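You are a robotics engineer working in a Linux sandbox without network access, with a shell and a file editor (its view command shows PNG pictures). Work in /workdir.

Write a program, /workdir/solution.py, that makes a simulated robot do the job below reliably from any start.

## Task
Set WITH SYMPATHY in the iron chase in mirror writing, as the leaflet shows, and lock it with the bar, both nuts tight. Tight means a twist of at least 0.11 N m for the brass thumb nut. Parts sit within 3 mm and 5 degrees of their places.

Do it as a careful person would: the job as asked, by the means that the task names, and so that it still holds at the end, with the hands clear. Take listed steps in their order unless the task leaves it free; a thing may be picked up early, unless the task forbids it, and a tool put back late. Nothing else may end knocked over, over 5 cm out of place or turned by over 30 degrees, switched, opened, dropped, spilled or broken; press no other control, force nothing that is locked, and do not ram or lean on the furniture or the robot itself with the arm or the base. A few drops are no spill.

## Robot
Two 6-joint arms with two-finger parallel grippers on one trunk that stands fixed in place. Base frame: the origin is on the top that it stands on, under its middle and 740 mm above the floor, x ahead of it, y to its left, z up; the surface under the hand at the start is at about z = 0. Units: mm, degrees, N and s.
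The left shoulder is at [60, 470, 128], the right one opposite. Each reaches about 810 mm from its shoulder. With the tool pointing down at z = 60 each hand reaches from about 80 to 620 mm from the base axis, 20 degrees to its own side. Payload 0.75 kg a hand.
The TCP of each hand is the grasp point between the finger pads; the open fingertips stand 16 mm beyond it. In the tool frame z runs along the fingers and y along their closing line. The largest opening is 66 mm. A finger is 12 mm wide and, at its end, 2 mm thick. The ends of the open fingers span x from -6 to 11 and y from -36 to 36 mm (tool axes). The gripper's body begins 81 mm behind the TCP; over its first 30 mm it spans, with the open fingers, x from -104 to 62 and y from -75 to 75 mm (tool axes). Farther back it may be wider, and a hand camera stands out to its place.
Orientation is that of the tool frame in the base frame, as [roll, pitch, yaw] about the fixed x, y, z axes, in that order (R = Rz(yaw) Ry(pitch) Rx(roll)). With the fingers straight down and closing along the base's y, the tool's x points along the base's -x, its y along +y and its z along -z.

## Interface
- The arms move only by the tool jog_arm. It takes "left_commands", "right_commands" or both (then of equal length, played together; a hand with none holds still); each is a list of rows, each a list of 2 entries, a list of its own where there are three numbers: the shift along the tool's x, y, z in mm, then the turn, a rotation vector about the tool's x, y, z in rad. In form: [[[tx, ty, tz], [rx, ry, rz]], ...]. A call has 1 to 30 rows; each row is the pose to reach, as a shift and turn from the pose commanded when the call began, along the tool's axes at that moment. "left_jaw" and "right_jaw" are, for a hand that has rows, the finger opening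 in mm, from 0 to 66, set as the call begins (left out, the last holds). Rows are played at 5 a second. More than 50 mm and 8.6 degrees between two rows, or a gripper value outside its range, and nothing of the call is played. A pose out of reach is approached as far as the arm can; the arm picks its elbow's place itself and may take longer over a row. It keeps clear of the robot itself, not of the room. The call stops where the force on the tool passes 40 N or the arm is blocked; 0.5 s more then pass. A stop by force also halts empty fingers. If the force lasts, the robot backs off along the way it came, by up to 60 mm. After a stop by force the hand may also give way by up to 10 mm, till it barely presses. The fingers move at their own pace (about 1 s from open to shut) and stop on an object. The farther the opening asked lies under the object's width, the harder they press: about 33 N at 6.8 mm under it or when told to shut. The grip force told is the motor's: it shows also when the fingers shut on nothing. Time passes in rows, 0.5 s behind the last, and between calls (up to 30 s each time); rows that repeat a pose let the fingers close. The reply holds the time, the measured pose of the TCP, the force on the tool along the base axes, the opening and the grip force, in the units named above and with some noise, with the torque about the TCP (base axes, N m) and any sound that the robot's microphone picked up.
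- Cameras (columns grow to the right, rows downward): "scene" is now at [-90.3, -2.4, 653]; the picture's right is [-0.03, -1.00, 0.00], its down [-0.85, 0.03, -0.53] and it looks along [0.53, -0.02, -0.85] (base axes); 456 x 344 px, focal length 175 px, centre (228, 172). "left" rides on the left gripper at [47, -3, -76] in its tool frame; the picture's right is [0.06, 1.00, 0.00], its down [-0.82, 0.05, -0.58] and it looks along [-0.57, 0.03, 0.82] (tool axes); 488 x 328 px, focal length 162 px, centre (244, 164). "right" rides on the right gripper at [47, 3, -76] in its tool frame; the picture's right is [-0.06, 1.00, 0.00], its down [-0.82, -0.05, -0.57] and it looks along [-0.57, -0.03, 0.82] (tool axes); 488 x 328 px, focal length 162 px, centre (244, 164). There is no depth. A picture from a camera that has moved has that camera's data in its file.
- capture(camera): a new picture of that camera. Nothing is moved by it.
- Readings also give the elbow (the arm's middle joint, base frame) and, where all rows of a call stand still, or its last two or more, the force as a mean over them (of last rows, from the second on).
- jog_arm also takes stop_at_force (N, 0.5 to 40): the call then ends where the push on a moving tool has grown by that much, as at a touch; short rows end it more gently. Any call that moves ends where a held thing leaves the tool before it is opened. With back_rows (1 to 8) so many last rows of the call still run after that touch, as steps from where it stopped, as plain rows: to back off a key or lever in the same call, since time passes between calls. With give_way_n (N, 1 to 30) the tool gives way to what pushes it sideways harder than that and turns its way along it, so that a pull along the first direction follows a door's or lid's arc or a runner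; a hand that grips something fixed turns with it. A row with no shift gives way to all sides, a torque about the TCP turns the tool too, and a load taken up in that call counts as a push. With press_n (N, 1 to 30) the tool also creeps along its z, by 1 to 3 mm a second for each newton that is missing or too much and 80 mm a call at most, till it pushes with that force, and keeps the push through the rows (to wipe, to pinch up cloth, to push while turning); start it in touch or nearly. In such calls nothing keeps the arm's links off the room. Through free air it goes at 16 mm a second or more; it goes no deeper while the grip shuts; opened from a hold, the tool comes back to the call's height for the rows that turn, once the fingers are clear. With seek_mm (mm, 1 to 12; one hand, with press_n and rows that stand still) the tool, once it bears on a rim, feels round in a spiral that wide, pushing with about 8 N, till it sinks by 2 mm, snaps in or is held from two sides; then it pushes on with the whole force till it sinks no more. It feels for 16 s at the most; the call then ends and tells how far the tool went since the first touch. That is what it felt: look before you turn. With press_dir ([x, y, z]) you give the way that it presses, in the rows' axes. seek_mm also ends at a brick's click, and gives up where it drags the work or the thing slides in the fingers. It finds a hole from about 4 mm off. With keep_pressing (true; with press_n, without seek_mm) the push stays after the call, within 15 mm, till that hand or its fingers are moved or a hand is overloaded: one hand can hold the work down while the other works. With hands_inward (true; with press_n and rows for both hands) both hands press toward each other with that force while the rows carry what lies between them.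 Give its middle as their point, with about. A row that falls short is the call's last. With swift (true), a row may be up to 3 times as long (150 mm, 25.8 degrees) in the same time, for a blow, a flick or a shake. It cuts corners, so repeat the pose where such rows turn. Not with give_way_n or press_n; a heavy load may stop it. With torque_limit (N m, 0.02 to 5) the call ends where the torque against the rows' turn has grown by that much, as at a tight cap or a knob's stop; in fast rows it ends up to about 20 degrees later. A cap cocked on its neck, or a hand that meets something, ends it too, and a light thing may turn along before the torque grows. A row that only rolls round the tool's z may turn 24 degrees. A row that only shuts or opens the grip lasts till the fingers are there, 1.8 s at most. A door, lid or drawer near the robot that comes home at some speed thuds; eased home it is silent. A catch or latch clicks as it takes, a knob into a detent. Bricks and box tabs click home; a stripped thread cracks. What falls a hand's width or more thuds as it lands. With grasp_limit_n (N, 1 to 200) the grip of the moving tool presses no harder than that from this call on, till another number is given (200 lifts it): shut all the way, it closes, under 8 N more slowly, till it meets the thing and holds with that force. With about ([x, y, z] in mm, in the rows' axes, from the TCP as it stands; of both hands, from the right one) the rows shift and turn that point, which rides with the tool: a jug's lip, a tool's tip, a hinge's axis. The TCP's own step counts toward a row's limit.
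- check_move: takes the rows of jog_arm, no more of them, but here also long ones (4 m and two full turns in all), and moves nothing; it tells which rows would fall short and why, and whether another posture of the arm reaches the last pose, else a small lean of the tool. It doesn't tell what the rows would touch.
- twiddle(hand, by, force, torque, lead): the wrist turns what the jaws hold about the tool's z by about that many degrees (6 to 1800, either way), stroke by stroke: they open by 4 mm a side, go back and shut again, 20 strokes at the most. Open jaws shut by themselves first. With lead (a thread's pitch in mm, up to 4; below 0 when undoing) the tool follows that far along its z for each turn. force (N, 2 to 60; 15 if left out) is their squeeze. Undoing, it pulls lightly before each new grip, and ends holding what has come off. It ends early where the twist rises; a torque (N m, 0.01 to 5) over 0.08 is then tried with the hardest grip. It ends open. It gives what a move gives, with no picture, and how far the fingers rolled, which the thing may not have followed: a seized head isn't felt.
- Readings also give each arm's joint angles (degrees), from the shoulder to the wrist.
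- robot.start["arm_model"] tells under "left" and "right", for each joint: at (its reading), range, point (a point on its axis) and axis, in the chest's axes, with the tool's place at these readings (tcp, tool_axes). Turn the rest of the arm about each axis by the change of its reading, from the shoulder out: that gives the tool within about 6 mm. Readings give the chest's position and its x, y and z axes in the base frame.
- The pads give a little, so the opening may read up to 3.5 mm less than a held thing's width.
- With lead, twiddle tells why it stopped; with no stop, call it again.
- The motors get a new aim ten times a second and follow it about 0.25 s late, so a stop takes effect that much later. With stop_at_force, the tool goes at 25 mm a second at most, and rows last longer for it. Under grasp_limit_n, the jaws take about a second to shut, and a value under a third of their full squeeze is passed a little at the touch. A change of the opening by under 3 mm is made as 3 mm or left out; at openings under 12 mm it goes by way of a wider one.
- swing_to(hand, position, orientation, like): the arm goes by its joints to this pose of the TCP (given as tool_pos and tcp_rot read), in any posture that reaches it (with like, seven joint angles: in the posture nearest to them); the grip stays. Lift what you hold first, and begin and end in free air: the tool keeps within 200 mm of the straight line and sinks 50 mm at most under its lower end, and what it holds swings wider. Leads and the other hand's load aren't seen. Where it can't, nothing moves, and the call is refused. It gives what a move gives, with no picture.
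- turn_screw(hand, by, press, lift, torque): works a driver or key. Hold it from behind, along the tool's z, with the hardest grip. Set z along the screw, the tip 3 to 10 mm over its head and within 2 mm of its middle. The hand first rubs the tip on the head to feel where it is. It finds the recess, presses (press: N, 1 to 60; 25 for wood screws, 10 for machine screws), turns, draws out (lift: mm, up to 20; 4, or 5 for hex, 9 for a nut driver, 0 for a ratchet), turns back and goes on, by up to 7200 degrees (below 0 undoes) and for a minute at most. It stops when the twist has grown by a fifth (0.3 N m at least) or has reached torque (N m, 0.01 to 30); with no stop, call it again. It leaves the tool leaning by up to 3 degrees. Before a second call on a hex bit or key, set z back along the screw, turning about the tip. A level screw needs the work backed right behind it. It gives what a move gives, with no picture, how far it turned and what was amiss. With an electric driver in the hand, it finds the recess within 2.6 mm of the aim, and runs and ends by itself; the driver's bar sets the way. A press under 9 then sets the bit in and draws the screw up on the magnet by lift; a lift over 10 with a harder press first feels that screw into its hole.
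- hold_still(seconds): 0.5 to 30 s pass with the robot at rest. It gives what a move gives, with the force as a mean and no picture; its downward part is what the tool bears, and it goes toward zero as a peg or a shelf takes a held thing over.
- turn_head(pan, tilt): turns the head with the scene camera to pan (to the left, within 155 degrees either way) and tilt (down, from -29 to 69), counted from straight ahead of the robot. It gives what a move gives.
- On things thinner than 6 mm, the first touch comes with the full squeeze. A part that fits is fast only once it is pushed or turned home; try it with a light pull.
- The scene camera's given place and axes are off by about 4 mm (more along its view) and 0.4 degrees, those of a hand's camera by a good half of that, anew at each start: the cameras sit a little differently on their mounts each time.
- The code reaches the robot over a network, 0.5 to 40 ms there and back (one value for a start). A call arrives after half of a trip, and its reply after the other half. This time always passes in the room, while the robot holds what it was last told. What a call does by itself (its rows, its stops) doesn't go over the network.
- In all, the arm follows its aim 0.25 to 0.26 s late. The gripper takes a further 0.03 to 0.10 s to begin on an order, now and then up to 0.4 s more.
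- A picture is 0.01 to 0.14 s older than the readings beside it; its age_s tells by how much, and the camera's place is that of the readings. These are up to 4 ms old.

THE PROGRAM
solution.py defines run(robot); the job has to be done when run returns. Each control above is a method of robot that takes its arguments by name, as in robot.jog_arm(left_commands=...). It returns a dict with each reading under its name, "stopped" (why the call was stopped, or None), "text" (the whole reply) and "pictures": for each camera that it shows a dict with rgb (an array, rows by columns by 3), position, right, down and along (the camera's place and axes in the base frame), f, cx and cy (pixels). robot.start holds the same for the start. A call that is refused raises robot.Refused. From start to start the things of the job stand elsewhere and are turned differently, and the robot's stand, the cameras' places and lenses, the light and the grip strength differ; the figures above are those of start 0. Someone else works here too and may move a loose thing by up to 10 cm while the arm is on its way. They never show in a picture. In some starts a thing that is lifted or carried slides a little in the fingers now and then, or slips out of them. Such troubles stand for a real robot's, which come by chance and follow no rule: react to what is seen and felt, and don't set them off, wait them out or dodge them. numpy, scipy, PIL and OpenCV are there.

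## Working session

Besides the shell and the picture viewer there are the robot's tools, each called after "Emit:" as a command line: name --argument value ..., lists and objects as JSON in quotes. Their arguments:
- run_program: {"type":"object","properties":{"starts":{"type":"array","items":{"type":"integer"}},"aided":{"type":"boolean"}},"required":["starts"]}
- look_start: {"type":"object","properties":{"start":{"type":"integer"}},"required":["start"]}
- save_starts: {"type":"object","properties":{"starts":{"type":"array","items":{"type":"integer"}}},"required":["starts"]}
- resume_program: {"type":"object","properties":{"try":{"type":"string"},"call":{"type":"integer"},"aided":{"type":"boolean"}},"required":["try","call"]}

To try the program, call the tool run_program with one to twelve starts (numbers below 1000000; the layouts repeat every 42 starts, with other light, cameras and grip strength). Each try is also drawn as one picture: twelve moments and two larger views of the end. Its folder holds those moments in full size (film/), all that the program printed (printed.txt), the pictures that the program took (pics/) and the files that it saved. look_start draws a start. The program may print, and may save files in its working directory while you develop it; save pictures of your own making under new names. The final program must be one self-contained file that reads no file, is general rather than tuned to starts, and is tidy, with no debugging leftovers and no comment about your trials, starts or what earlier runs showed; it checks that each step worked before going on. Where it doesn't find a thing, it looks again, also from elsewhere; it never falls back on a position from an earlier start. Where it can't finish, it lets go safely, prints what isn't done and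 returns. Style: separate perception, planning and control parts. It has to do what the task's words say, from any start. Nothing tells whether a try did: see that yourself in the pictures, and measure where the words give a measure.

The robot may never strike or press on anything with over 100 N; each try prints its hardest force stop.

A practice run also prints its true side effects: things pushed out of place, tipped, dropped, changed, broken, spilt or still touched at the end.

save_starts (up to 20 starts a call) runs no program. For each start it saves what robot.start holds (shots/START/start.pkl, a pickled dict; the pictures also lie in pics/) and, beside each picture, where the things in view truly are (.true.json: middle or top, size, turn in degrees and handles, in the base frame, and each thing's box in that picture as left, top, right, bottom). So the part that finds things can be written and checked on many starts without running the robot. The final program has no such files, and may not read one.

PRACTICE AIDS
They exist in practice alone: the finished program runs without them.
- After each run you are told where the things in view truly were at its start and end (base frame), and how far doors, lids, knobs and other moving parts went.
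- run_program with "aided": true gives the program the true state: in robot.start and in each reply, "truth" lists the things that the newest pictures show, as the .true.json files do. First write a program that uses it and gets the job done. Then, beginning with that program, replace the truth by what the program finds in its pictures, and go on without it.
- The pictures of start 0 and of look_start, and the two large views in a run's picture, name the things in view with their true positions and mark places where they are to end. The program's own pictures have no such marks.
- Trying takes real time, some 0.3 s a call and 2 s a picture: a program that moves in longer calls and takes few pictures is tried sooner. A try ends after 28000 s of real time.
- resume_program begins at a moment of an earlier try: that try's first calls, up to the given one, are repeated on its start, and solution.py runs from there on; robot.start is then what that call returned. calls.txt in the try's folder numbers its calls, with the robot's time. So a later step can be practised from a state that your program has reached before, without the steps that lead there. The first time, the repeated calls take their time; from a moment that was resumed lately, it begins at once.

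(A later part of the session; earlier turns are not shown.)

Emit:
run_program --starts '[4012,4013,4014,4015,4016,4017,4018,4019,4020,4021,4022,4023]'

```text
start 4012: the program ran to its end; ended at 859 s after 697 calls; force stops 0; side effects: none; picture: runs/054_start4012/film.png
truly, at the start (base frame, mm): iron chase middle [297.0, 235.0, 26.0], turned -90.0 degrees; butterfly block middle [206.0, -29.0, 23.0], turned 137.0 degrees; letter w block middle [318.0, 651.0, 17.0], turned 0.0 degrees; letter i block middle [285.0, 76.0, 23.0], turned 15.0 degrees; letter t block middle [337.0, 430.0, 23.0], turned 169.0 degrees; letter h block middle [176.0, 169.0, 12.0], turned 168.0 degrees; butterfly block middle [184.0, 659.0, 12.0], turned -116.0 degrees; letter s block middle [380.0, 438.0, 23.0], turned 168.0 degrees; letter y block middle [427.0, -9.0, 23.0], turned -51.0 degrees; letter m block middle [313.0, 504.0, 23.0], turned -109.0 degrees; letter p block middle [218.0, 69.0, 23.0], turned 37.0 degrees; letter a block middle [228.0, 604.0, 23.0], turned -1.0 degrees; letter t block middle [436.0, -75.0, 23.0], turned -147.0 degrees; letter h block middle [214.0, 430.0, 23.0], turned -43.0 degrees; letter y block middle [156.0, 43.0, 12.0], turned -82.0 degrees; spacing strip middle [432.0, 517.0, 18.0], turned -25.0 degrees
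truly, at the end (base frame, mm): iron chase middle [298.0, 235.0, 26.0], turned -90.0 degrees; butterfly block middle [335.0, 297.0, 29.0], turned -90.0 degrees; letter w block middle [335.0, 208.0, 29.0], turned -90.0 degrees; letter i block middle [335.0, 228.0, 29.0], turned 90.0 degrees; letter t block middle [335.0, 244.0, 29.0], turned -90.0 degrees; letter h block middle [335.0, 264.0, 29.0], turned -90.0 degrees; butterfly block middle [335.0, 171.0, 29.0], turned -90.0 degrees; letter s block middle [291.0, 158.0, 29.0], turned -90.0 degrees; letter y block middle [291.0, 177.0, 29.0], turned -90.0 degrees; letter m block middle [291.0, 201.0, 29.0], turned -90.0 degrees; letter p block middle [291.0, 225.0, 29.0], turned -90.0 degrees; letter a block middle [291.0, 246.0, 29.0], turned -90.0 degrees; letter t block middle [291.0, 267.0, 29.0], turned -90.0 degrees; letter h block middle [291.0, 288.0, 29.0], turned -90.0 degrees; letter y block middle [291.0, 310.0, 29.0], turned -90.0 degrees; spacing strip middle [313.0, 234.0, 24.0], turned 90.0 degrees
A nut is tightened to 0.24 N m.
A nut is tightened to 0.26 N m.
Set and locked.

start 4013: the program ran to its end; ended at 970 s after 760 calls; force stops 0; side effects: none; picture: runs/054_start4013/film.png
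truly, at the start (base frame, mm): iron chase middle [298.0, 35.0, 26.0], turned -90.0 degrees; butterfly block middle [214.0, -201.0, 23.0], turned -86.0 degrees; letter w block middle [344.0, 456.0, 16.0], turned -110.0 degrees; letter i block middle [450.0, 43.0, 23.0], turned 3.0 degrees; letter t block middle [271.0, 185.0, 23.0], turned 177.0 degrees; letter h block middle [170.0, -150.0, 11.0], turned -77.0 degrees; butterfly block middle [307.0, 366.0, 23.0], turned -138.0 degrees; letter s block middle [220.0, 286.0, 23.0], turned -4.0 degrees; letter y block middle [332.0, -332.0, 23.0], turned 104.0 degrees; letter m block middle [351.0, 233.0, 23.0], turned 4.0 degrees; letter p block middle [145.0, -298.0, 12.0], turned 52.0 degrees; letter a block middle [147.0, 356.0, 12.0], turned 162.0 degrees; letter t block middle [466.0, -208.0, 23.0], turned -34.0 degrees; letter h block middle [372.0, 167.0, 23.0], turned 86.0 degrees; letter y block middle [201.0, -347.0, 23.0], turned 149.0 degrees; spacing strip middle [440.0, 400.0, 18.0], turned -128.0 degrees
truly, at the end (base frame, mm): iron chase middle [297.0, 34.0, 26.0], turned -90.0 degrees; butterfly block middle [335.0, -30.0, 29.0], turned -90.0 degrees; letter w block middle [335.0, 7.0, 29.0], turned -90.0 degrees; letter i block middle [335.0, 27.0, 29.0], turned -90.0 degrees; letter t block middle [335.0, 43.0, 29.0], turned -90.0 degrees; letter h block middle [291.0, 87.0, 29.0], turned -90.0 degrees; butterfly block middle [335.0, 97.0, 29.0], turned -90.0 degrees; letter s block middle [291.0, -43.0, 29.0], turned -90.0 degrees; letter y block middle [291.0, -24.0, 29.0], turned -90.0 degrees; letter m block middle [291.0, 0.0, 29.0], turned -90.0 degrees; letter p block middle [291.0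, 24.0, 29.0], turned -90.0 degrees; letter a block middle [291.0, 45.0, 29.0], turned -90.0 degrees; letter t block middle [291.0, 66.0, 29.0], turned -90.0 degrees; letter h block middle [335.0, 63.0, 29.0], turned -90.0 degrees; letter y block middle [291.0, 109.0, 29.0], turned -90.0 degrees; spacing strip middle [313.0, 33.0, 24.0], turned -90.0 degrees
A nut is tightened to 0.25 N m.
A nut is tightened to 0.25 N m.
Set and locked.

start 4014: the program ran to its end; ended at 956 s after 826 calls; force stops 0; side effects: none; picture: runs/054_start4014/film.png
truly, at the start (base frame, mm): iron chase middle [297.0, 135.0, 26.0], turned -90.0 degrees; butterfly block middle [168.0, 80.0, 12.0], turned 107.0 degrees; letter w block middle [319.0, 463.0, 23.0], turned 160.0 degrees; letter i block middle [388.0, -4.0, 23.0], turned 123.0 degrees; letter t block middle [320.0, 365.0, 23.0], turned 26.0 degrees; letter h block middle [277.0, -251.0, 23.0], turned -90.0 degrees; butterfly block middle [204.0, 562.0, 12.0], turned 109.0 degrees; letter s block middle [213.0, 286.0, 23.0], turned -44.0 degrees; letter y block middle [365.0, -282.0, 17.0], turned 164.0 degrees; letter m block middle [226.0, 339.0, 23.0], turned -177.0 degrees; letter p block middle [172.0, -39.0, 12.0], turned 62.0 degrees; letter a block middle [261.0, 519.0, 23.0], turned -66.0 degrees; letter t block middle [349.0, -196.0, 23.0], turned -100.0 degrees; letter h block middle [436.0, 313.0, 23.0], turned 96.0 degrees; letter y block middle [179.0, -217.0, 12.0], turned 53.0 degrees; spacing strip middle [423.0, 444.0, 18.0], turned -137.0 degrees
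truly, at the end (base frame, mm): iron chase middle [297.0, 135.0, 26.0], turned -90.0 degrees; butterfly block middle [335.0, 71.0, 29.0], turned -90.0 degrees; letter w block middle [335.0, 108.0, 29.0], turned -90.0 degrees; letter i block middle [335.0, 128.0, 29.0], turned 90.0 degrees; letter t block middle [335.0, 144.0, 29.0], turned -90.0 degrees; letter h block middle [291.0, 188.0, 29.0], turned -90.0 degrees; butterfly block middle [335.0, 198.0, 29.0], turned -90.0 degrees; letter s block middle [291.0, 58.0, 29.0], turned -90.0 degrees; letter y block middle [291.0, 210.0, 29.0], turned -90.0 degrees; letter m block middle [291.0, 101.0, 29.0], turned -90.0 degrees; letter p block middle [291.0, 125.0, 29.0], turned -90.0 degrees; letter a block middle [291.0, 147.0, 29.0], turned -90.0 degrees; letter t block middle [291.0, 168.0, 29.0], turned -90.0 degrees; letter h block middle [335.0, 164.0, 29.0], turned -90.0 degrees; letter y block middle [291.0, 77.0, 29.0], turned -90.0 degrees; spacing strip middle [313.0, 134.0, 24.0], turned -90.0 degrees
Trying again: the P met something on its way.
Trying again: right arm stopped in row 6 (right hand): the held thing left the tool.
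A nut is tightened to 0.25 N m.
A nut is tightened to 0.27 N m.
Set and locked.

start 4015: the program ran to its end; ended at 1043 s after 801 calls; force stops 0; side effects: none; picture: runs/054_start4015/film.png
truly, at the start (base frame, mm): iron chase middle [288.0, 34.0, 26.0], turned 90.0 degrees; butterfly block middle [178.0, -181.0, 12.0], turned 84.0 degrees; letter w block middle [146.0, 333.0, 12.0], turned 123.0 degrees; letter i block middle [416.0, -162.0, 23.0], turned 176.0 degrees; letter t block middle [426.0, 234.0, 23.0], turned 14.0 degrees; letter h block middle [232.0, -354.0, 23.0], turned 57.0 degrees; butterfly block middle [302.0, 353.0, 23.0], turned -2.0 degrees; letter s block middle [249.0, 173.0, 23.0], turned 104.0 degrees; letter y block middle [454.0, -212.0, 23.0], turned -12.0 degrees; letter m block middle [246.0, 290.0, 23.0], turned 7.0 degrees; letter p block middle [162.0, -36.0, 12.0], turned 150.0 degrees; letter a block middle [242.0, 425.0, 23.0], turned -103.0 degrees; letter t block middle [346.0, -250.0, 23.0], turned 85.0 degrees; letter h block middle [205.0, 231.0, 23.0], turned -52.0 degrees; letter y block middle [172.0, -254.0, 12.0], turned 6.0 degrees; spacing strip middle [397.0, 375.0, 18.0], turned -88.0 degrees
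truly, at the end (base frame, mm): iron chase middle [287.0, 34.0, 26.0], turned 91.0 degrees; butterfly block middle [250.0, -30.0, 29.0], turned 91.0 degrees; letter w block middle [249.0, 61.0, 29.0], turned 91.0 degrees; letter i block middle [249.0, 41.0, 29.0], turned -89.0 degrees; letter t block middle [249.0, 25.0, 29.0], turned 91.0 degrees; letter h block middle [294.0, -18.0, 29.0], turned 91.0 degrees; butterfly block middle [248.0, 98.0, 29.0], turned 91.0 degrees; letter s block middle [292.0, 112.0, 29.0], turned 91.0 degrees; letter y block middle [292.0, 92.0, 29.0], turned 91.0 degrees; letter m block middle [293.0, 68.0, 29.0], turned 91.0 degrees; letter p block middle [293.0, 45.0, 29.0], turned 91.0 degrees; letter a block middle [293.0, 23.0, 29.0], turned 91.0 degrees; letter t block middle [294.0, 2.0, 29.0], turned 91.0 degrees; letter h block middle [250.0, 4.0, 29.0], turned 91.0 degrees; letter y block middle [294.0, -41.0, 29.0], turned 91.0 degrees; spacing strip middle [271.0, 35.0, 24.0], turned 91.0 degrees
Trying again: left arm stopped in row 5 (left hand): the held thing left the tool.
A nut is tightened to 0.26 N m.
Trying again: right arm stopped in row 4 (right hand): the held thing left the tool.
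A nut is tightened to 0.23 N m.
Set and locked.

start 4016: the program ran to its end; ended at 931 s after 820 calls; force stops 0; side effects: none; picture: runs/054_start4016/film.png
truly, at the start (base frame, mm): iron chase middle [298.0, 235.0, 26.0], turned -90.0 degrees; butterfly block middle [186.0, 137.0, 19.0], turned -124.0 degrees; letter w block middle [271.0, 521.0, 23.0], turned 139.0 degrees; letter i block middle [431.0, 37.0, 23.0], turned 124.0 degrees; letter t block middle [314.0, 468.0, 23.0], turned 159.0 degrees; letter h block middle [151.0, -32.0, 12.0], turned 28.0 degrees; butterfly block middle [286.0, 662.0, 12.0], turned 76.0 degrees; letter s block middle [377.0, 408.0, 23.0], turned 61.0 degrees; letter y block middle [406.0, -153.0, 23.0], turned 137.0 degrees; letter m block middle [213.0, 491.0, 23.0], turned -109.0 degrees; letter p block middle [164.0, -119.0, 12.0], turned -29.0 degrees; letter a block middle [178.0, 591.0, 12.0], turned 139.0 degrees; letter t block middle [301.0, -38.0, 23.0], turned 25.0 degrees; letter h block middle [434.0, 427.0, 23.0], turned -53.0 degrees; letter y block middle [279.0, -134.0, 23.0], turned 63.0 degrees; spacing strip middle [421.0, 605.0, 18.0], turned -40.0 degrees
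truly, at the end (base frame, mm): iron chase middle [298.0, 234.0, 26.0], turned -90.0 degrees; butterfly block middle [336.0, 297.0, 29.0], turned -90.0 degrees; letter w block middle [336.0, 207.0, 29.0], turned -90.0 degrees; letter i block middle [336.0, 227.0, 29.0], turned 90.0 degrees; letter t block middle [336.0, 243.0, 29.0], turned -90.0 degrees; letter h block middle [292.0, 287.0, 29.0], turned -90.0 degrees; butterfly block middle [336.0, 170.0, 29.0], turned -90.0 degrees; letter s block middle [292.0, 157.0, 29.0], turned -90.0 degrees; letter y block middle [292.0, 309.0, 29.0], turned -90.0 degrees; letter m block middle [292.0, 201.0, 29.0], turned -90.0 degrees; letter p block middle [292.0, 224.0, 29.0], turned -90.0 degrees; letter a block middle [292.0, 246.0, 29.0], turned -90.0 degrees; letter t block middle [292.0, 267.0, 29.0], turned -90.0 degrees; letter h block middle [336.0, 263.0, 29.0], turned -90.0 degrees; letter y block middle [292.0, 177.0, 29.0], turned -90.0 degrees; spacing strip middle [314.0, 234.0, 24.0], turned 90.0 degrees
Trying again: the T met something on its way.
A nut is tightened to 0.26 N m.
A nut is tightened to 0.26 N m.
Set and locked.

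start 4017: the program ran to its end; ended at 984 s after 873 calls; force stops 0; side effects: none; picture: runs/054_start4017/film.png
truly, at the start (base frame, mm): iron chase middle [298.0, 35.0, 26.0], turned -90.0 degrees; butterfly block middle [182.0, -129.0, 18.0], turned -170.0 degrees; letter w block middle [283.0, 324.0, 23.0], turned 111.0 degrees; letter i block middle [459.0, -86.0, 23.0], turned -147.0 degrees; letter t block middle [438.0, 306.0, 23.0], turned -123.0 degrees; letter h block middle [149.0, -324.0, 12.0], turned 177.0 degrees; butterfly block middle [169.0, 378.0, 12.0], turned -87.0 degrees; letter s block middle [375.0, 175.0, 23.0], turned -102.0 degrees; letter y block middle [299.0, -317.0, 23.0], turned -51.0 degrees; letter m block middle [295.0, 245.0, 23.0], turned -105.0 degrees; letter p block middle [188.0, -393.0, 10.0], turned 121.0 degrees; letter a block middle [268.0, 448.0, 18.0], turned 50.0 degrees; letter t block middle [458.0, -218.0, 23.0], turned 5.0 degrees; letter h block middle [216.0, 274.0, 23.0], turned 1.0 degrees; letter y block middle [148.0, -199.0, 12.0], turned 104.0 degrees; spacing strip middle [385.0, 325.0, 18.0], turned -90.0 degrees
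truly, at the end (base frame, mm): iron chase middle [297.0, 35.0, 26.0], turned -90.0 degrees; butterfly block middle [334.0, -29.0, 29.0], turned -90.0 degrees; letter w block middle [334.0, 8.0, 29.0], turned -90.0 degrees; letter i block middle [335.0, 28.0, 29.0], turned -91.0 degrees; letter t block middle [335.0, 44.0, 29.0], turned -91.0 degrees; letter h block middle [291.0, 89.0, 29.0], turned -91.0 degrees; butterfly block middle [335.0, 98.0, 29.0], turned -90.0 degrees; letter s block middle [290.0, -42.0, 29.0], turned -91.0 degrees; letter y block middle [290.0, -22.0, 29.0], turned -91.0 degrees; letter m block middle [290.0, 2.0, 29.0], turned -91.0 degrees; letter p block middle [291.0, 25.0, 29.0], turned -91.0 degrees; letter a block middle [291.0, 47.0, 29.0], turned -91.0 degrees; letter t block middle [291.0, 68.0, 29.0], turned -91.0 degrees; letter h block middle [335.0, 64.0, 29.0], turned -91.0 degrees; letter y block middle [291.0, 110.0, 29.0], turned -91.0 degrees; spacing strip middle [313.0, 35.0, 24.0], turned 89.0 degrees
A nut is tightened to 0.24 N m.
A nut is tightened to 0.24 N m.
Set and locked.

start 4018: the program ran to its end; ended at 873 s after 842 calls; force stops 0; side effects: none; picture: runs/054_start4018/film.png
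truly, at the start (base frame, mm): iron chase middle [298.0, 135.0, 26.0], turned -90.0 degrees; butterfly block middle [215.0, -226.0, 23.0], turned 1.0 degrees; letter w block middle [245.0, 424.0, 23.0], turned -91.0 degrees; letter i block middle [292.0, -46.0, 23.0], turned 72.0 degrees; letter t block middle [355.0, 365.0, 23.0], turned -167.0 degrees; letter h block middle [230.0, -91.0, 23.0], turned -89.0 degrees; butterfly block middle [265.0, 549.0, 17.0], turned -177.0 degrees; letter s block middle [263.0, 317.0, 23.0], turned 110.0 degrees; letter y block middle [434.0, -182.0, 23.0], turned 124.0 degrees; letter m block middle [433.0, 295.0, 23.0], turned -161.0 degrees; letter p block middle [154.0, 101.0, 12.0], turned 113.0 degrees; letter a block middle [197.0, 546.0, 12.0], turned 106.0 degrees; letter t block middle [315.0, -87.0, 23.0], turned -89.0 degrees; letter h block middle [255.0, 379.0, 23.0], turned 6.0 degrees; letter y block middle [147.0, 41.0, 12.0], turned -144.0 degrees; spacing strip middle [392.0, 459.0, 18.0], turned -163.0 degrees
truly, at the end (base frame, mm): iron chase middle [298.0, 134.0, 26.0], turned -90.0 degrees; butterfly block middle [335.0, 197.0, 29.0], turned -90.0 degrees; letter w block middle [335.0, 107.0, 29.0], turned -90.0 degrees; letter i block middle [335.0, 128.0, 29.0], turned 90.0 degrees; letter t block middle [335.0, 143.0, 29.0], turned -90.0 degrees; letter h block middle [291.0, 188.0, 29.0], turned -90.0 degrees; butterfly block middle [335.0, 70.0, 29.0], turned -90.0 degrees; letter s block middle [291.0, 57.0, 29.0], turned -90.0 degrees; letter y block middle [291.0, 77.0, 29.0], turned -90.0 degrees; letter m block middle [291.0, 101.0, 29.0], turned -90.0 degrees; letter p block middle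 [291.0, 124.0, 29.0], turned -90.0 degrees; letter a block middle [291.0, 146.0, 29.0], turned -90.0 degrees; letter t block middle [291.0, 167.0, 29.0], turned -90.0 degrees; letter h block middle [335.0, 164.0, 29.0], turned -90.0 degrees; letter y block middle [291.0, 209.0, 29.0], turned -90.0 degrees; spacing strip middle [313.0, 134.0, 24.0], turned -90.0 degrees
A nut is tightened to 0.24 N m.
A nut is tightened to 0.26 N m.
Set and locked.

start 4019: the program ran to its end; ended at 931 s after 715 calls; force stops 0; side effects: none; picture: runs/054_start4019/film.png
truly, at the start (base frame, mm): iron chase middle [298.0, -65.0, 26.0], turned -90.0 degrees; butterfly block middle [147.0, -176.0, 12.0], turned -43.0 degrees; letter w block middle [168.0, 219.0, 12.0], turned -123.0 degrees; letter i block middle [441.0, -255.0, 23.0], turned 44.0 degrees; letter t block middle [395.0, 115.0, 23.0], turned 57.0 degrees; letter h block middle [170.0, -329.0, 12.0], turned -152.0 degrees; butterfly block middle [281.0, 326.0, 23.0], turned -96.0 degrees; letter s block middle [426.0, 174.0, 23.0], turned 123.0 degrees; letter y block middle [316.0, -378.0, 23.0], turned -80.0 degrees; letter m block middle [347.0, 171.0, 23.0], turned -172.0 degrees; letter p block middle [182.0, -52.0, 12.0], turned 152.0 degrees; letter a block middle [232.0, 247.0, 23.0], turned -107.0 degrees; letter t block middle [315.0, -287.0, 23.0], turned -89.0 degrees; letter h block middle [214.0, 165.0, 23.0], turned -174.0 degrees; letter y block middle [155.0, -238.0, 12.0], turned -150.0 degrees; spacing strip middle [465.0, 258.0, 18.0], turned -10.0 degrees
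truly, at the end (base frame, mm): iron chase middle [298.0, -65.0, 26.0], turned -90.0 degrees; butterfly block middle [335.0, -129.0, 29.0], turned -90.0 degrees; letter w block middle [335.0, -92.0, 29.0], turned -90.0 degrees; letter i block middle [335.0, -72.0, 29.0], turned -90.0 degrees; letter t block middle [291.0, -33.0, 29.0], turned -90.0 degrees; letter h block middle [291.0, -12.0, 29.0], turned -90.0 degrees; butterfly block middle [335.0, -3.0, 29.0], turned -90.0 degrees; letter s block middle [291.0, -142.0, 29.0], turned -90.0 degrees; letter y block middle [291.0, -123.0, 29.0], turned -90.0 degrees; letter m block middle [291.0, -99.0, 29.0], turned -90.0 degrees; letter p block middle [291.0, -75.0, 29.0], turned -90.0 degrees; letter a block middle [291.0, -54.0, 29.0], turned -90.0 degrees; letter t block middle [335.0, -56.0, 29.0], turned -90.0 degrees; letter h block middle [335.0, -36.0, 29.0], turned -90.0 degrees; letter y block middle [291.0, 11.0, 29.0], turned -90.0 degrees; spacing strip middle [269.0, -64.0, 24.0], turned 90.0 degrees
A nut is tightened to 0.24 N m.
A nut is tightened to 0.27 N m.
Set and locked.

start 4020: the program ran to its end; ended at 978 s after 742 calls; force stops 0; side effects: none; picture: runs/054_start4020/film.png
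truly, at the start (base frame, mm): iron chase middle [298.0, -15.0, 26.0], turned -90.0 degrees; butterfly block middle [255.0, -255.0, 23.0], turned -167.0 degrees; letter w block middle [329.0, 407.0, 12.0], turned -90.0 degrees; letter i block middle [409.0, -51.0, 23.0], turned -58.0 degrees; letter t block middle [296.0, 160.0, 23.0], turned -86.0 degrees; letter h block middle [165.0, -360.0, 12.0], turned 82.0 degrees; butterfly block middle [294.0, 310.0, 23.0], turned 22.0 degrees; letter s block middle [227.0, 162.0, 23.0], turned -104.0 degrees; letter y block middle [289.0, -343.0, 23.0], turned -68.0 degrees; letter m block middle [360.0, 148.0, 23.0], turned -53.0 degrees; letter p block middle [228.0, -205.0, 23.0], turned -77.0 degrees; letter a block middle [218.0, 354.0, 23.0], turned 171.0 degrees; letter t block middle [340.0, -406.0, 23.0], turned 90.0 degrees; letter h block middle [211.0, 206.0, 23.0], turned 155.0 degrees; letter y block middle [182.0, -138.0, 16.0], turned -74.0 degrees; spacing strip middle [442.0, 239.0, 18.0], turned 169.0 degrees
truly, at the end (base frame, mm): iron chase middle [296.0, -17.0, 26.0], turned -89.0 degrees; butterfly block middle [335.0, -80.0, 29.0], turned -89.0 degrees; letter w block middle [334.0, -43.0, 29.0], turned -89.0 degrees; letter i block middle [334.0, -23.0, 29.0], turned -89.0 degrees; letter t block middle [289.0, 16.0, 29.0], turned -89.0 degrees; letter h block middle [289.0, 36.0, 29.0], turned -90.0 degrees; butterfly block middle [333.0, 46.0, 29.0], turned -89.0 degrees; letter s block middle [291.0, -94.0, 29.0], turned -89.0 degrees; letter y block middle [291.0, -75.0, 29.0], turned -89.0 degrees; letter m block middle [290.0, -51.0, 29.0], turned -89.0 degrees; letter p block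 middle [290.0, -27.0, 29.0], turned -89.0 degrees; letter a block middle [290.0, -6.0, 29.0], turned -89.0 degrees; letter t block middle [334.0, -7.0, 29.0], turned -89.0 degrees; letter h block middle [333.0, 13.0, 29.0], turned -89.0 degrees; letter y block middle [289.0, 58.0, 29.0], turned -89.0 degrees; spacing strip middle [267.0, -18.0, 24.0], turned -89.0 degrees
Trying again: the left arm cannot reach that far.
Trying again: the S was not where it had been seen.
A nut is tightened to 0.29 N m.
A nut is tightened to 0.27 N m.
Set and locked.

start 4021: the program ran to its end; ended at 986 s after 784 calls; force stops 0; side effects: none; picture: runs/054_start4021/film.png
truly, at the start (base frame, mm): iron chase middle [298.0, -15.0, 26.0], turned -90.0 degrees; butterfly block middle [209.0, -163.0, 23.0], turned -104.0 degrees; letter w block middle [245.0, 274.0, 23.0], turned -91.0 degrees; letter i block middle [287.0, -156.0, 23.0], turned -170.0 degrees; letter t block middle [206.0, 82.0, 23.0], turned 171.0 degrees; letter h block middle [159.0, -328.0, 12.0], turned 155.0 degrees; butterfly block middle [156.0, 305.0, 12.0], turned -125.0 degrees; letter s block middle [293.0, 141.0, 23.0], turned -89.0 degrees; letter y block middle [428.0, -356.0, 23.0], turned -147.0 degrees; letter m block middle [203.0, 158.0, 23.0], turned -175.0 degrees; letter p block middle [155.0, -382.0, 12.0], turned 156.0 degrees; letter a block middle [233.0, 362.0, 23.0], turned 44.0 degrees; letter t block middle [503.0, -286.0, 10.0], turned -154.0 degrees; letter h block middle [245.0, 207.0, 23.0], turned -82.0 degrees; letter y block middle [266.0, -329.0, 23.0], turned 45.0 degrees; spacing strip middle [417.0, 294.0, 18.0], turned 49.0 degrees
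truly, at the end (base frame, mm): iron chase middle [298.0, -16.0, 26.0], turned -90.0 degrees; butterfly block middle [335.0, -80.0, 29.0], turned -90.0 degrees; letter w block middle [335.0, -43.0, 29.0], turned -90.0 degrees; letter i block middle [335.0, -22.0, 29.0], turned 90.0 degrees; letter t block middle [335.0, -7.0, 29.0], turned -90.0 degrees; letter h block middle [291.0, 37.0, 29.0], turned -90.0 degrees; butterfly block middle [335.0, 48.0, 29.0], turned -90.0 degrees; letter s block middle [291.0, -93.0, 29.0], turned -90.0 degrees; letter y block middle [291.0, -73.0, 29.0], turned -90.0 degrees; letter m block middle [291.0, -49.0, 29.0], turned -90.0 degrees; letter p block middle [291.0, -26.0, 29.0], turned -90.0 degrees; letter a block middle [291.0, -4.0, 29.0], turned -90.0 degrees; letter t block middle [291.0, 17.0, 29.0], turned -90.0 degrees; letter h block middle [335.0, 14.0, 29.0], turned -90.0 degrees; letter y block middle [291.0, 59.0, 29.0], turned -90.0 degrees; spacing strip middle [269.0, -16.0, 24.0], turned 90.0 degrees
A nut is tightened to 0.27 N m.
A nut is tightened to 0.25 N m.
Set and locked.

start 4022: the program ran to its end; ended at 974 s after 801 calls; force stops 0; side effects: none; picture: runs/054_start4022/film.png
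truly, at the start (base frame, mm): iron chase middle [297.0, 35.0, 26.0], turned -90.0 degrees; butterfly block middle [181.0, -29.0, 18.0], turned -51.0 degrees; letter w block middle [214.0, 340.0, 23.0], turned -157.0 degrees; letter i block middle [277.0, -112.0, 23.0], turned -153.0 degrees; letter t block middle [316.0, 275.0, 23.0], turned 72.0 degrees; letter h block middle [155.0, -366.0, 12.0], turned -92.0 degrees; butterfly block middle [228.0, 450.0, 17.0], turned 0.0 degrees; letter s block middle [318.0, 169.0, 23.0], turned -119.0 degrees; letter y block middle [478.0, -232.0, 23.0], turned 111.0 degrees; letter m block middle [422.0, 269.0, 23.0], turned -82.0 degrees; letter p block middle [253.0, -351.0, 23.0], turned 126.0 degrees; letter a block middle [163.0, 349.0, 12.0], turned 71.0 degrees; letter t block middle [355.0, -360.0, 23.0], turned 123.0 degrees; letter h block middle [296.0, 216.0, 23.0], turned -47.0 degrees; letter y block middle [181.0, -149.0, 12.0], turned 120.0 degrees; spacing strip middle [394.0, 399.0, 18.0], turned -28.0 degrees
truly, at the end (base frame, mm): iron chase middle [298.0, 34.0, 26.0], turned -90.0 degrees; butterfly block middle [335.0, -30.0, 29.0], turned -90.0 degrees; letter w block middle [335.0, 7.0, 29.0], turned -90.0 degrees; letter i block middle [335.0, 28.0, 29.0], turned 90.0 degrees; letter t block middle [335.0, 43.0, 29.0], turned -90.0 degrees; letter h block middle [291.0, 88.0, 29.0], turned -90.0 degrees; butterfly block middle [335.0, 97.0, 29.0], turned -90.0 degrees; letter s block middle [291.0, -43.0, 29.0], turned -90.0 degrees; letter y block middle [291.0, -23.0, 29.0], turned -90.0 degrees; letter m block middle [291.0, 1.0, 29.0], turned -90.0 degrees; letter p block middle [291.0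, 24.0, 29.0], turned -90.0 degrees; letter a block middle [291.0, 46.0, 29.0], turned -90.0 degrees; letter t block middle [291.0, 67.0, 29.0], turned -90.0 degrees; letter h block middle [335.0, 64.0, 29.0], turned -90.0 degrees; letter y block middle [291.0, 109.0, 29.0], turned -90.0 degrees; spacing strip middle [313.0, 34.0, 24.0], turned 90.0 degrees
A nut is tightened to 0.24 N m.
A nut is tightened to 0.26 N m.
Set and locked.

start 4023: the program ran to its end; ended at 1037 s after 788 calls; force stops 0; side effects: none; picture: runs/054_start4023/film.png
truly, at the start (base frame, mm): iron chase middle [297.0, 35.0, 26.0], turned -90.0 degrees; butterfly block middle [155.0, -166.0, 12.0], turned 7.0 degrees; letter w block middle [294.0, 331.0, 23.0], turned -170.0 degrees; letter i block middle [457.0, -6.0, 23.0], turned 57.0 degrees; letter t block middle [365.0, 238.0, 23.0], turned 11.0 degrees; letter h block middle [147.0, -96.0, 12.0], turned -150.0 degrees; butterfly block middle [298.0, 447.0, 19.0], turned 55.0 degrees; letter s block middle [389.0, 174.0, 23.0], turned 80.0 degrees; letter y block middle [450.0, -301.0, 23.0], turned -40.0 degrees; letter m block middle [315.0, 257.0, 23.0], turned -93.0 degrees; letter p block middle [155.0, -213.0, 12.0], turned 96.0 degrees; letter a block middle [175.0, 376.0, 12.0], turned 45.0 degrees; letter t block middle [353.0, -195.0, 23.0], turned -95.0 degrees; letter h block middle [249.0, 162.0, 23.0], turned 81.0 degrees; letter y block middle [150.0, -268.0, 12.0], turned 62.0 degrees; spacing strip middle [438.0, 333.0, 18.0], turned -30.0 degrees
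truly, at the end (base frame, mm): iron chase middle [297.0, 35.0, 26.0], turned -91.0 degrees; butterfly block middle [335.0, 98.0, 29.0], turned -91.0 degrees; letter w block middle [334.0, 7.0, 29.0], turned -91.0 degrees; letter i block middle [334.0, 28.0, 29.0], turned 89.0 degrees; letter t block middle [335.0, 43.0, 29.0], turned -91.0 degrees; letter h block middle [291.0, 88.0, 29.0], turned -91.0 degrees; butterfly block middle [334.0, -29.0, 29.0], turned -91.0 degrees; letter s block middle [289.0, -42.0, 29.0], turned -91.0 degrees; letter y block middle [290.0, -23.0, 29.0], turned -91.0 degrees; letter m block middle [290.0, 1.0, 29.0], turned -91.0 degrees; letter p block middle [290.0, 25.0, 29.0], turned -91.0 degrees; letter a block middle [290.0, 46.0, 29.0], turned -91.0 degrees; letter t block middle [291.0, 67.0, 29.0], turned -91.0 degrees; letter h block middle [335.0, 64.0, 29.0], turned -91.0 degrees; letter y block middle [291.0, 110.0, 29.0], turned -91.0 degrees; spacing strip middle [312.0, 34.0, 24.0], turned 89.0 degrees
A nut is tightened to 0.23 N m.
A nut is tightened to 0.26 N m.
Set and locked.
```

```bash
cd /workdir; cat dev/ends.py; python3 dev/ends.py 54; ls runs/054_start4012 runs/054_start4012/film
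```

```text
import sys,glob,cv2,numpy as np
# ends.py RUN : crop of the chase in the last film frame of each start
ims=[]
for d in sorted(glob.glob('runs/%03d_start*'%int(sys.argv[1]))):
    f=sorted(glob.glob(d+'/film/11_*'))[-1]
    im=cv2.imread(f); h,w=im.shape[:2]
    hsv=cv2.cvtColor(im,cv2.COLOR_BGR2HSV)
    g=((hsv[...,0]>50)&(hsv[...,0]<100)&(hsv[...,1]>60)).astype(np.uint8)
    n,l,st,c=cv2.connectedComponentsWithStats(g)
    k=1+np.argmax(st[1:,4]); x,y,ww,hh=st[k,:4]
    cx,cy=x+ww//2,y+hh//2
    r=int(w*0.11)
    c=im[max(cy-r*2//3,0):cy+r*2//3,max(cx-r,0):cx+r]
    c=cv2.resize(c,(360,240),interpolation=cv2.INTER_CUBIC)
    cv2.putText(c,d.split('start')[1],(4,14),0,.5,(0,255,255),1)
    ims.append(c)
while len(ims)%4: ims.append(np.zeros_like(ims[0]))
cv2.imwrite('tmp/o.png',np.vstack([np.hstack(ims[i:i+4]) for i in range(0,len(ims),4)]))
runs/054_start4012:
calls.txt
film
film.png
pics
printed.txt
solution.py

runs/054_start4012/film:
00_0s.png
01_31s.png
02_73s.png
03_100s.png
04_145s.png
05_203s.png
06_283s.png
07_388s.png
08_534s.png
09_626s.png
10_734s.png
11_859s.png
```

View /workdir/runs/054_start4015/film.png

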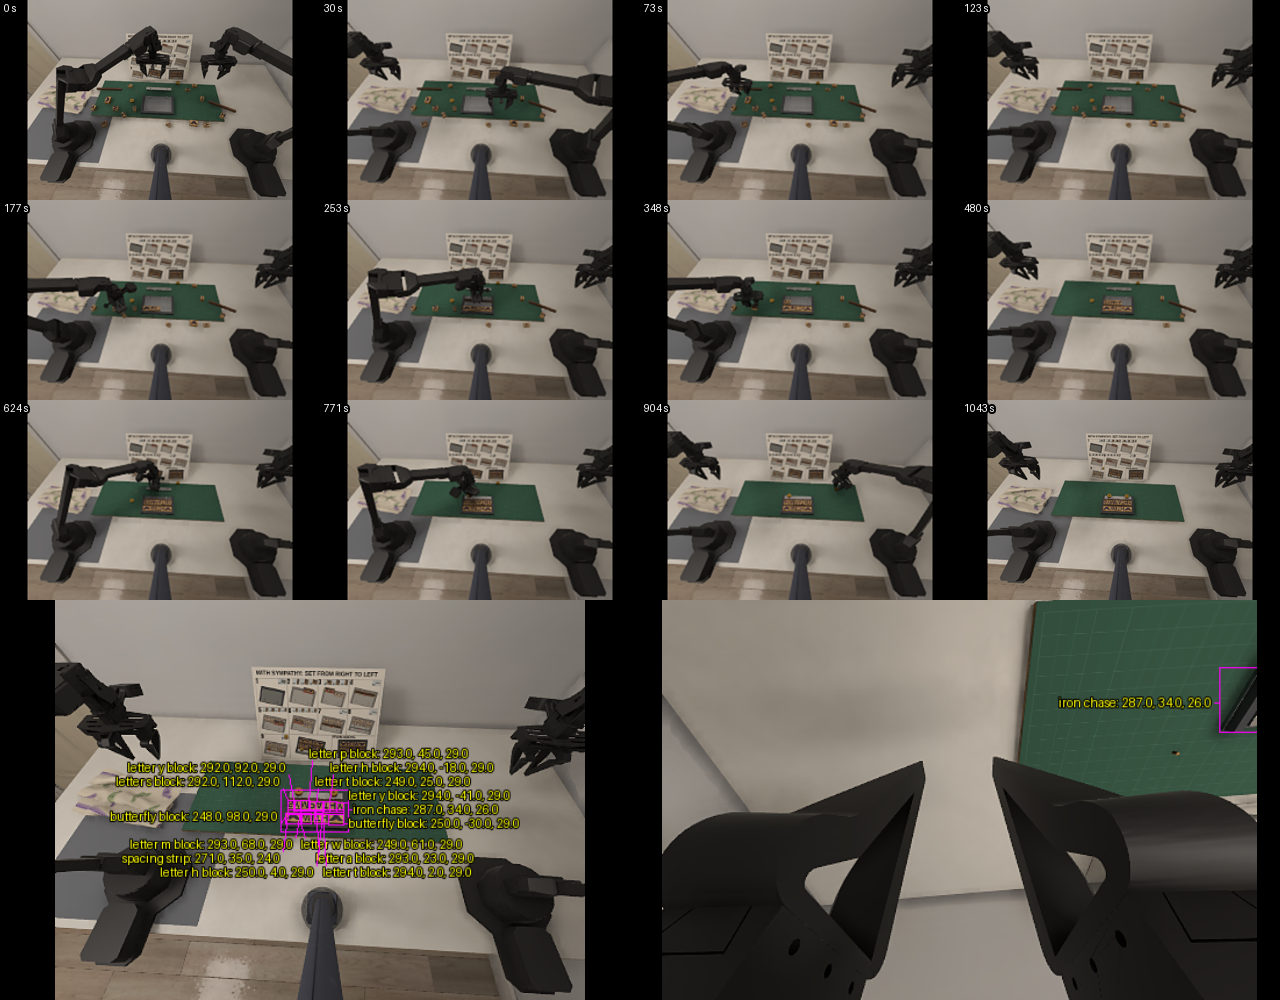

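View /workdir/tmp/o.png

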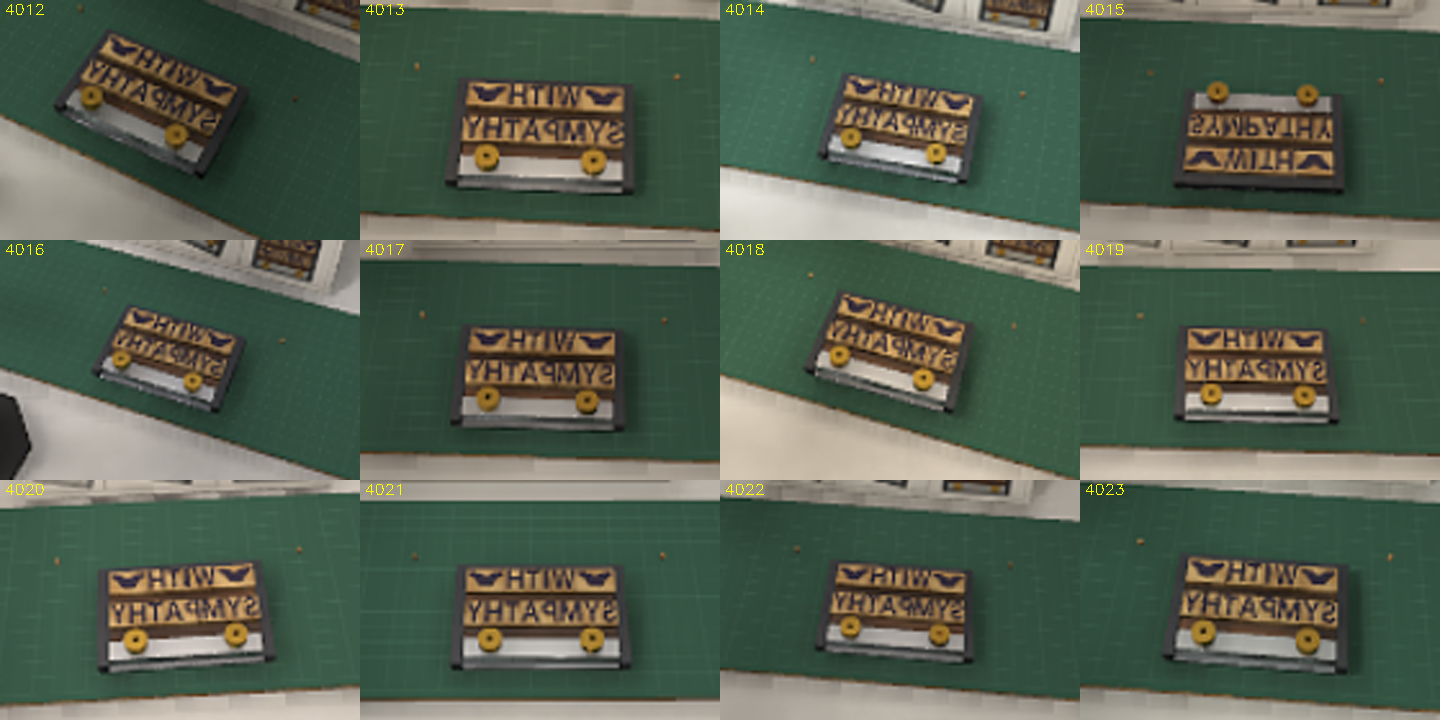

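```bash
cd /workdir; ls runs/054_start4015/pics | head -30; ls runs/054_start4015/pics | wc -l; ls runs/054_start4015/pics | tail -12; grep -c . runs/054_start4015/calls.txt
```

```text
000_left.json
000_left.png
000_right.json
000_right.png
000_scene.json
000_scene.png
006_scene.json
006_scene.png
008_left.json
008_left.png
010_left.json
010_left.png
014_left.json
014_left.png
016_left.json
016_left.png
020_right.json
020_right.png
022_right.json
022_right.png
024_right.json
024_right.png
027_right.json
027_right.png
032_right.json
032_right.png
034_right.json
034_right.png
037_right.json
037_right.png
268
777_right.json
777_right.png
785_right.json
785_right.png
850_right.json
850_right.png
853_left.json
853_left.png
855_left.json
855_left.png
857_left.json
857_left.png
801
```

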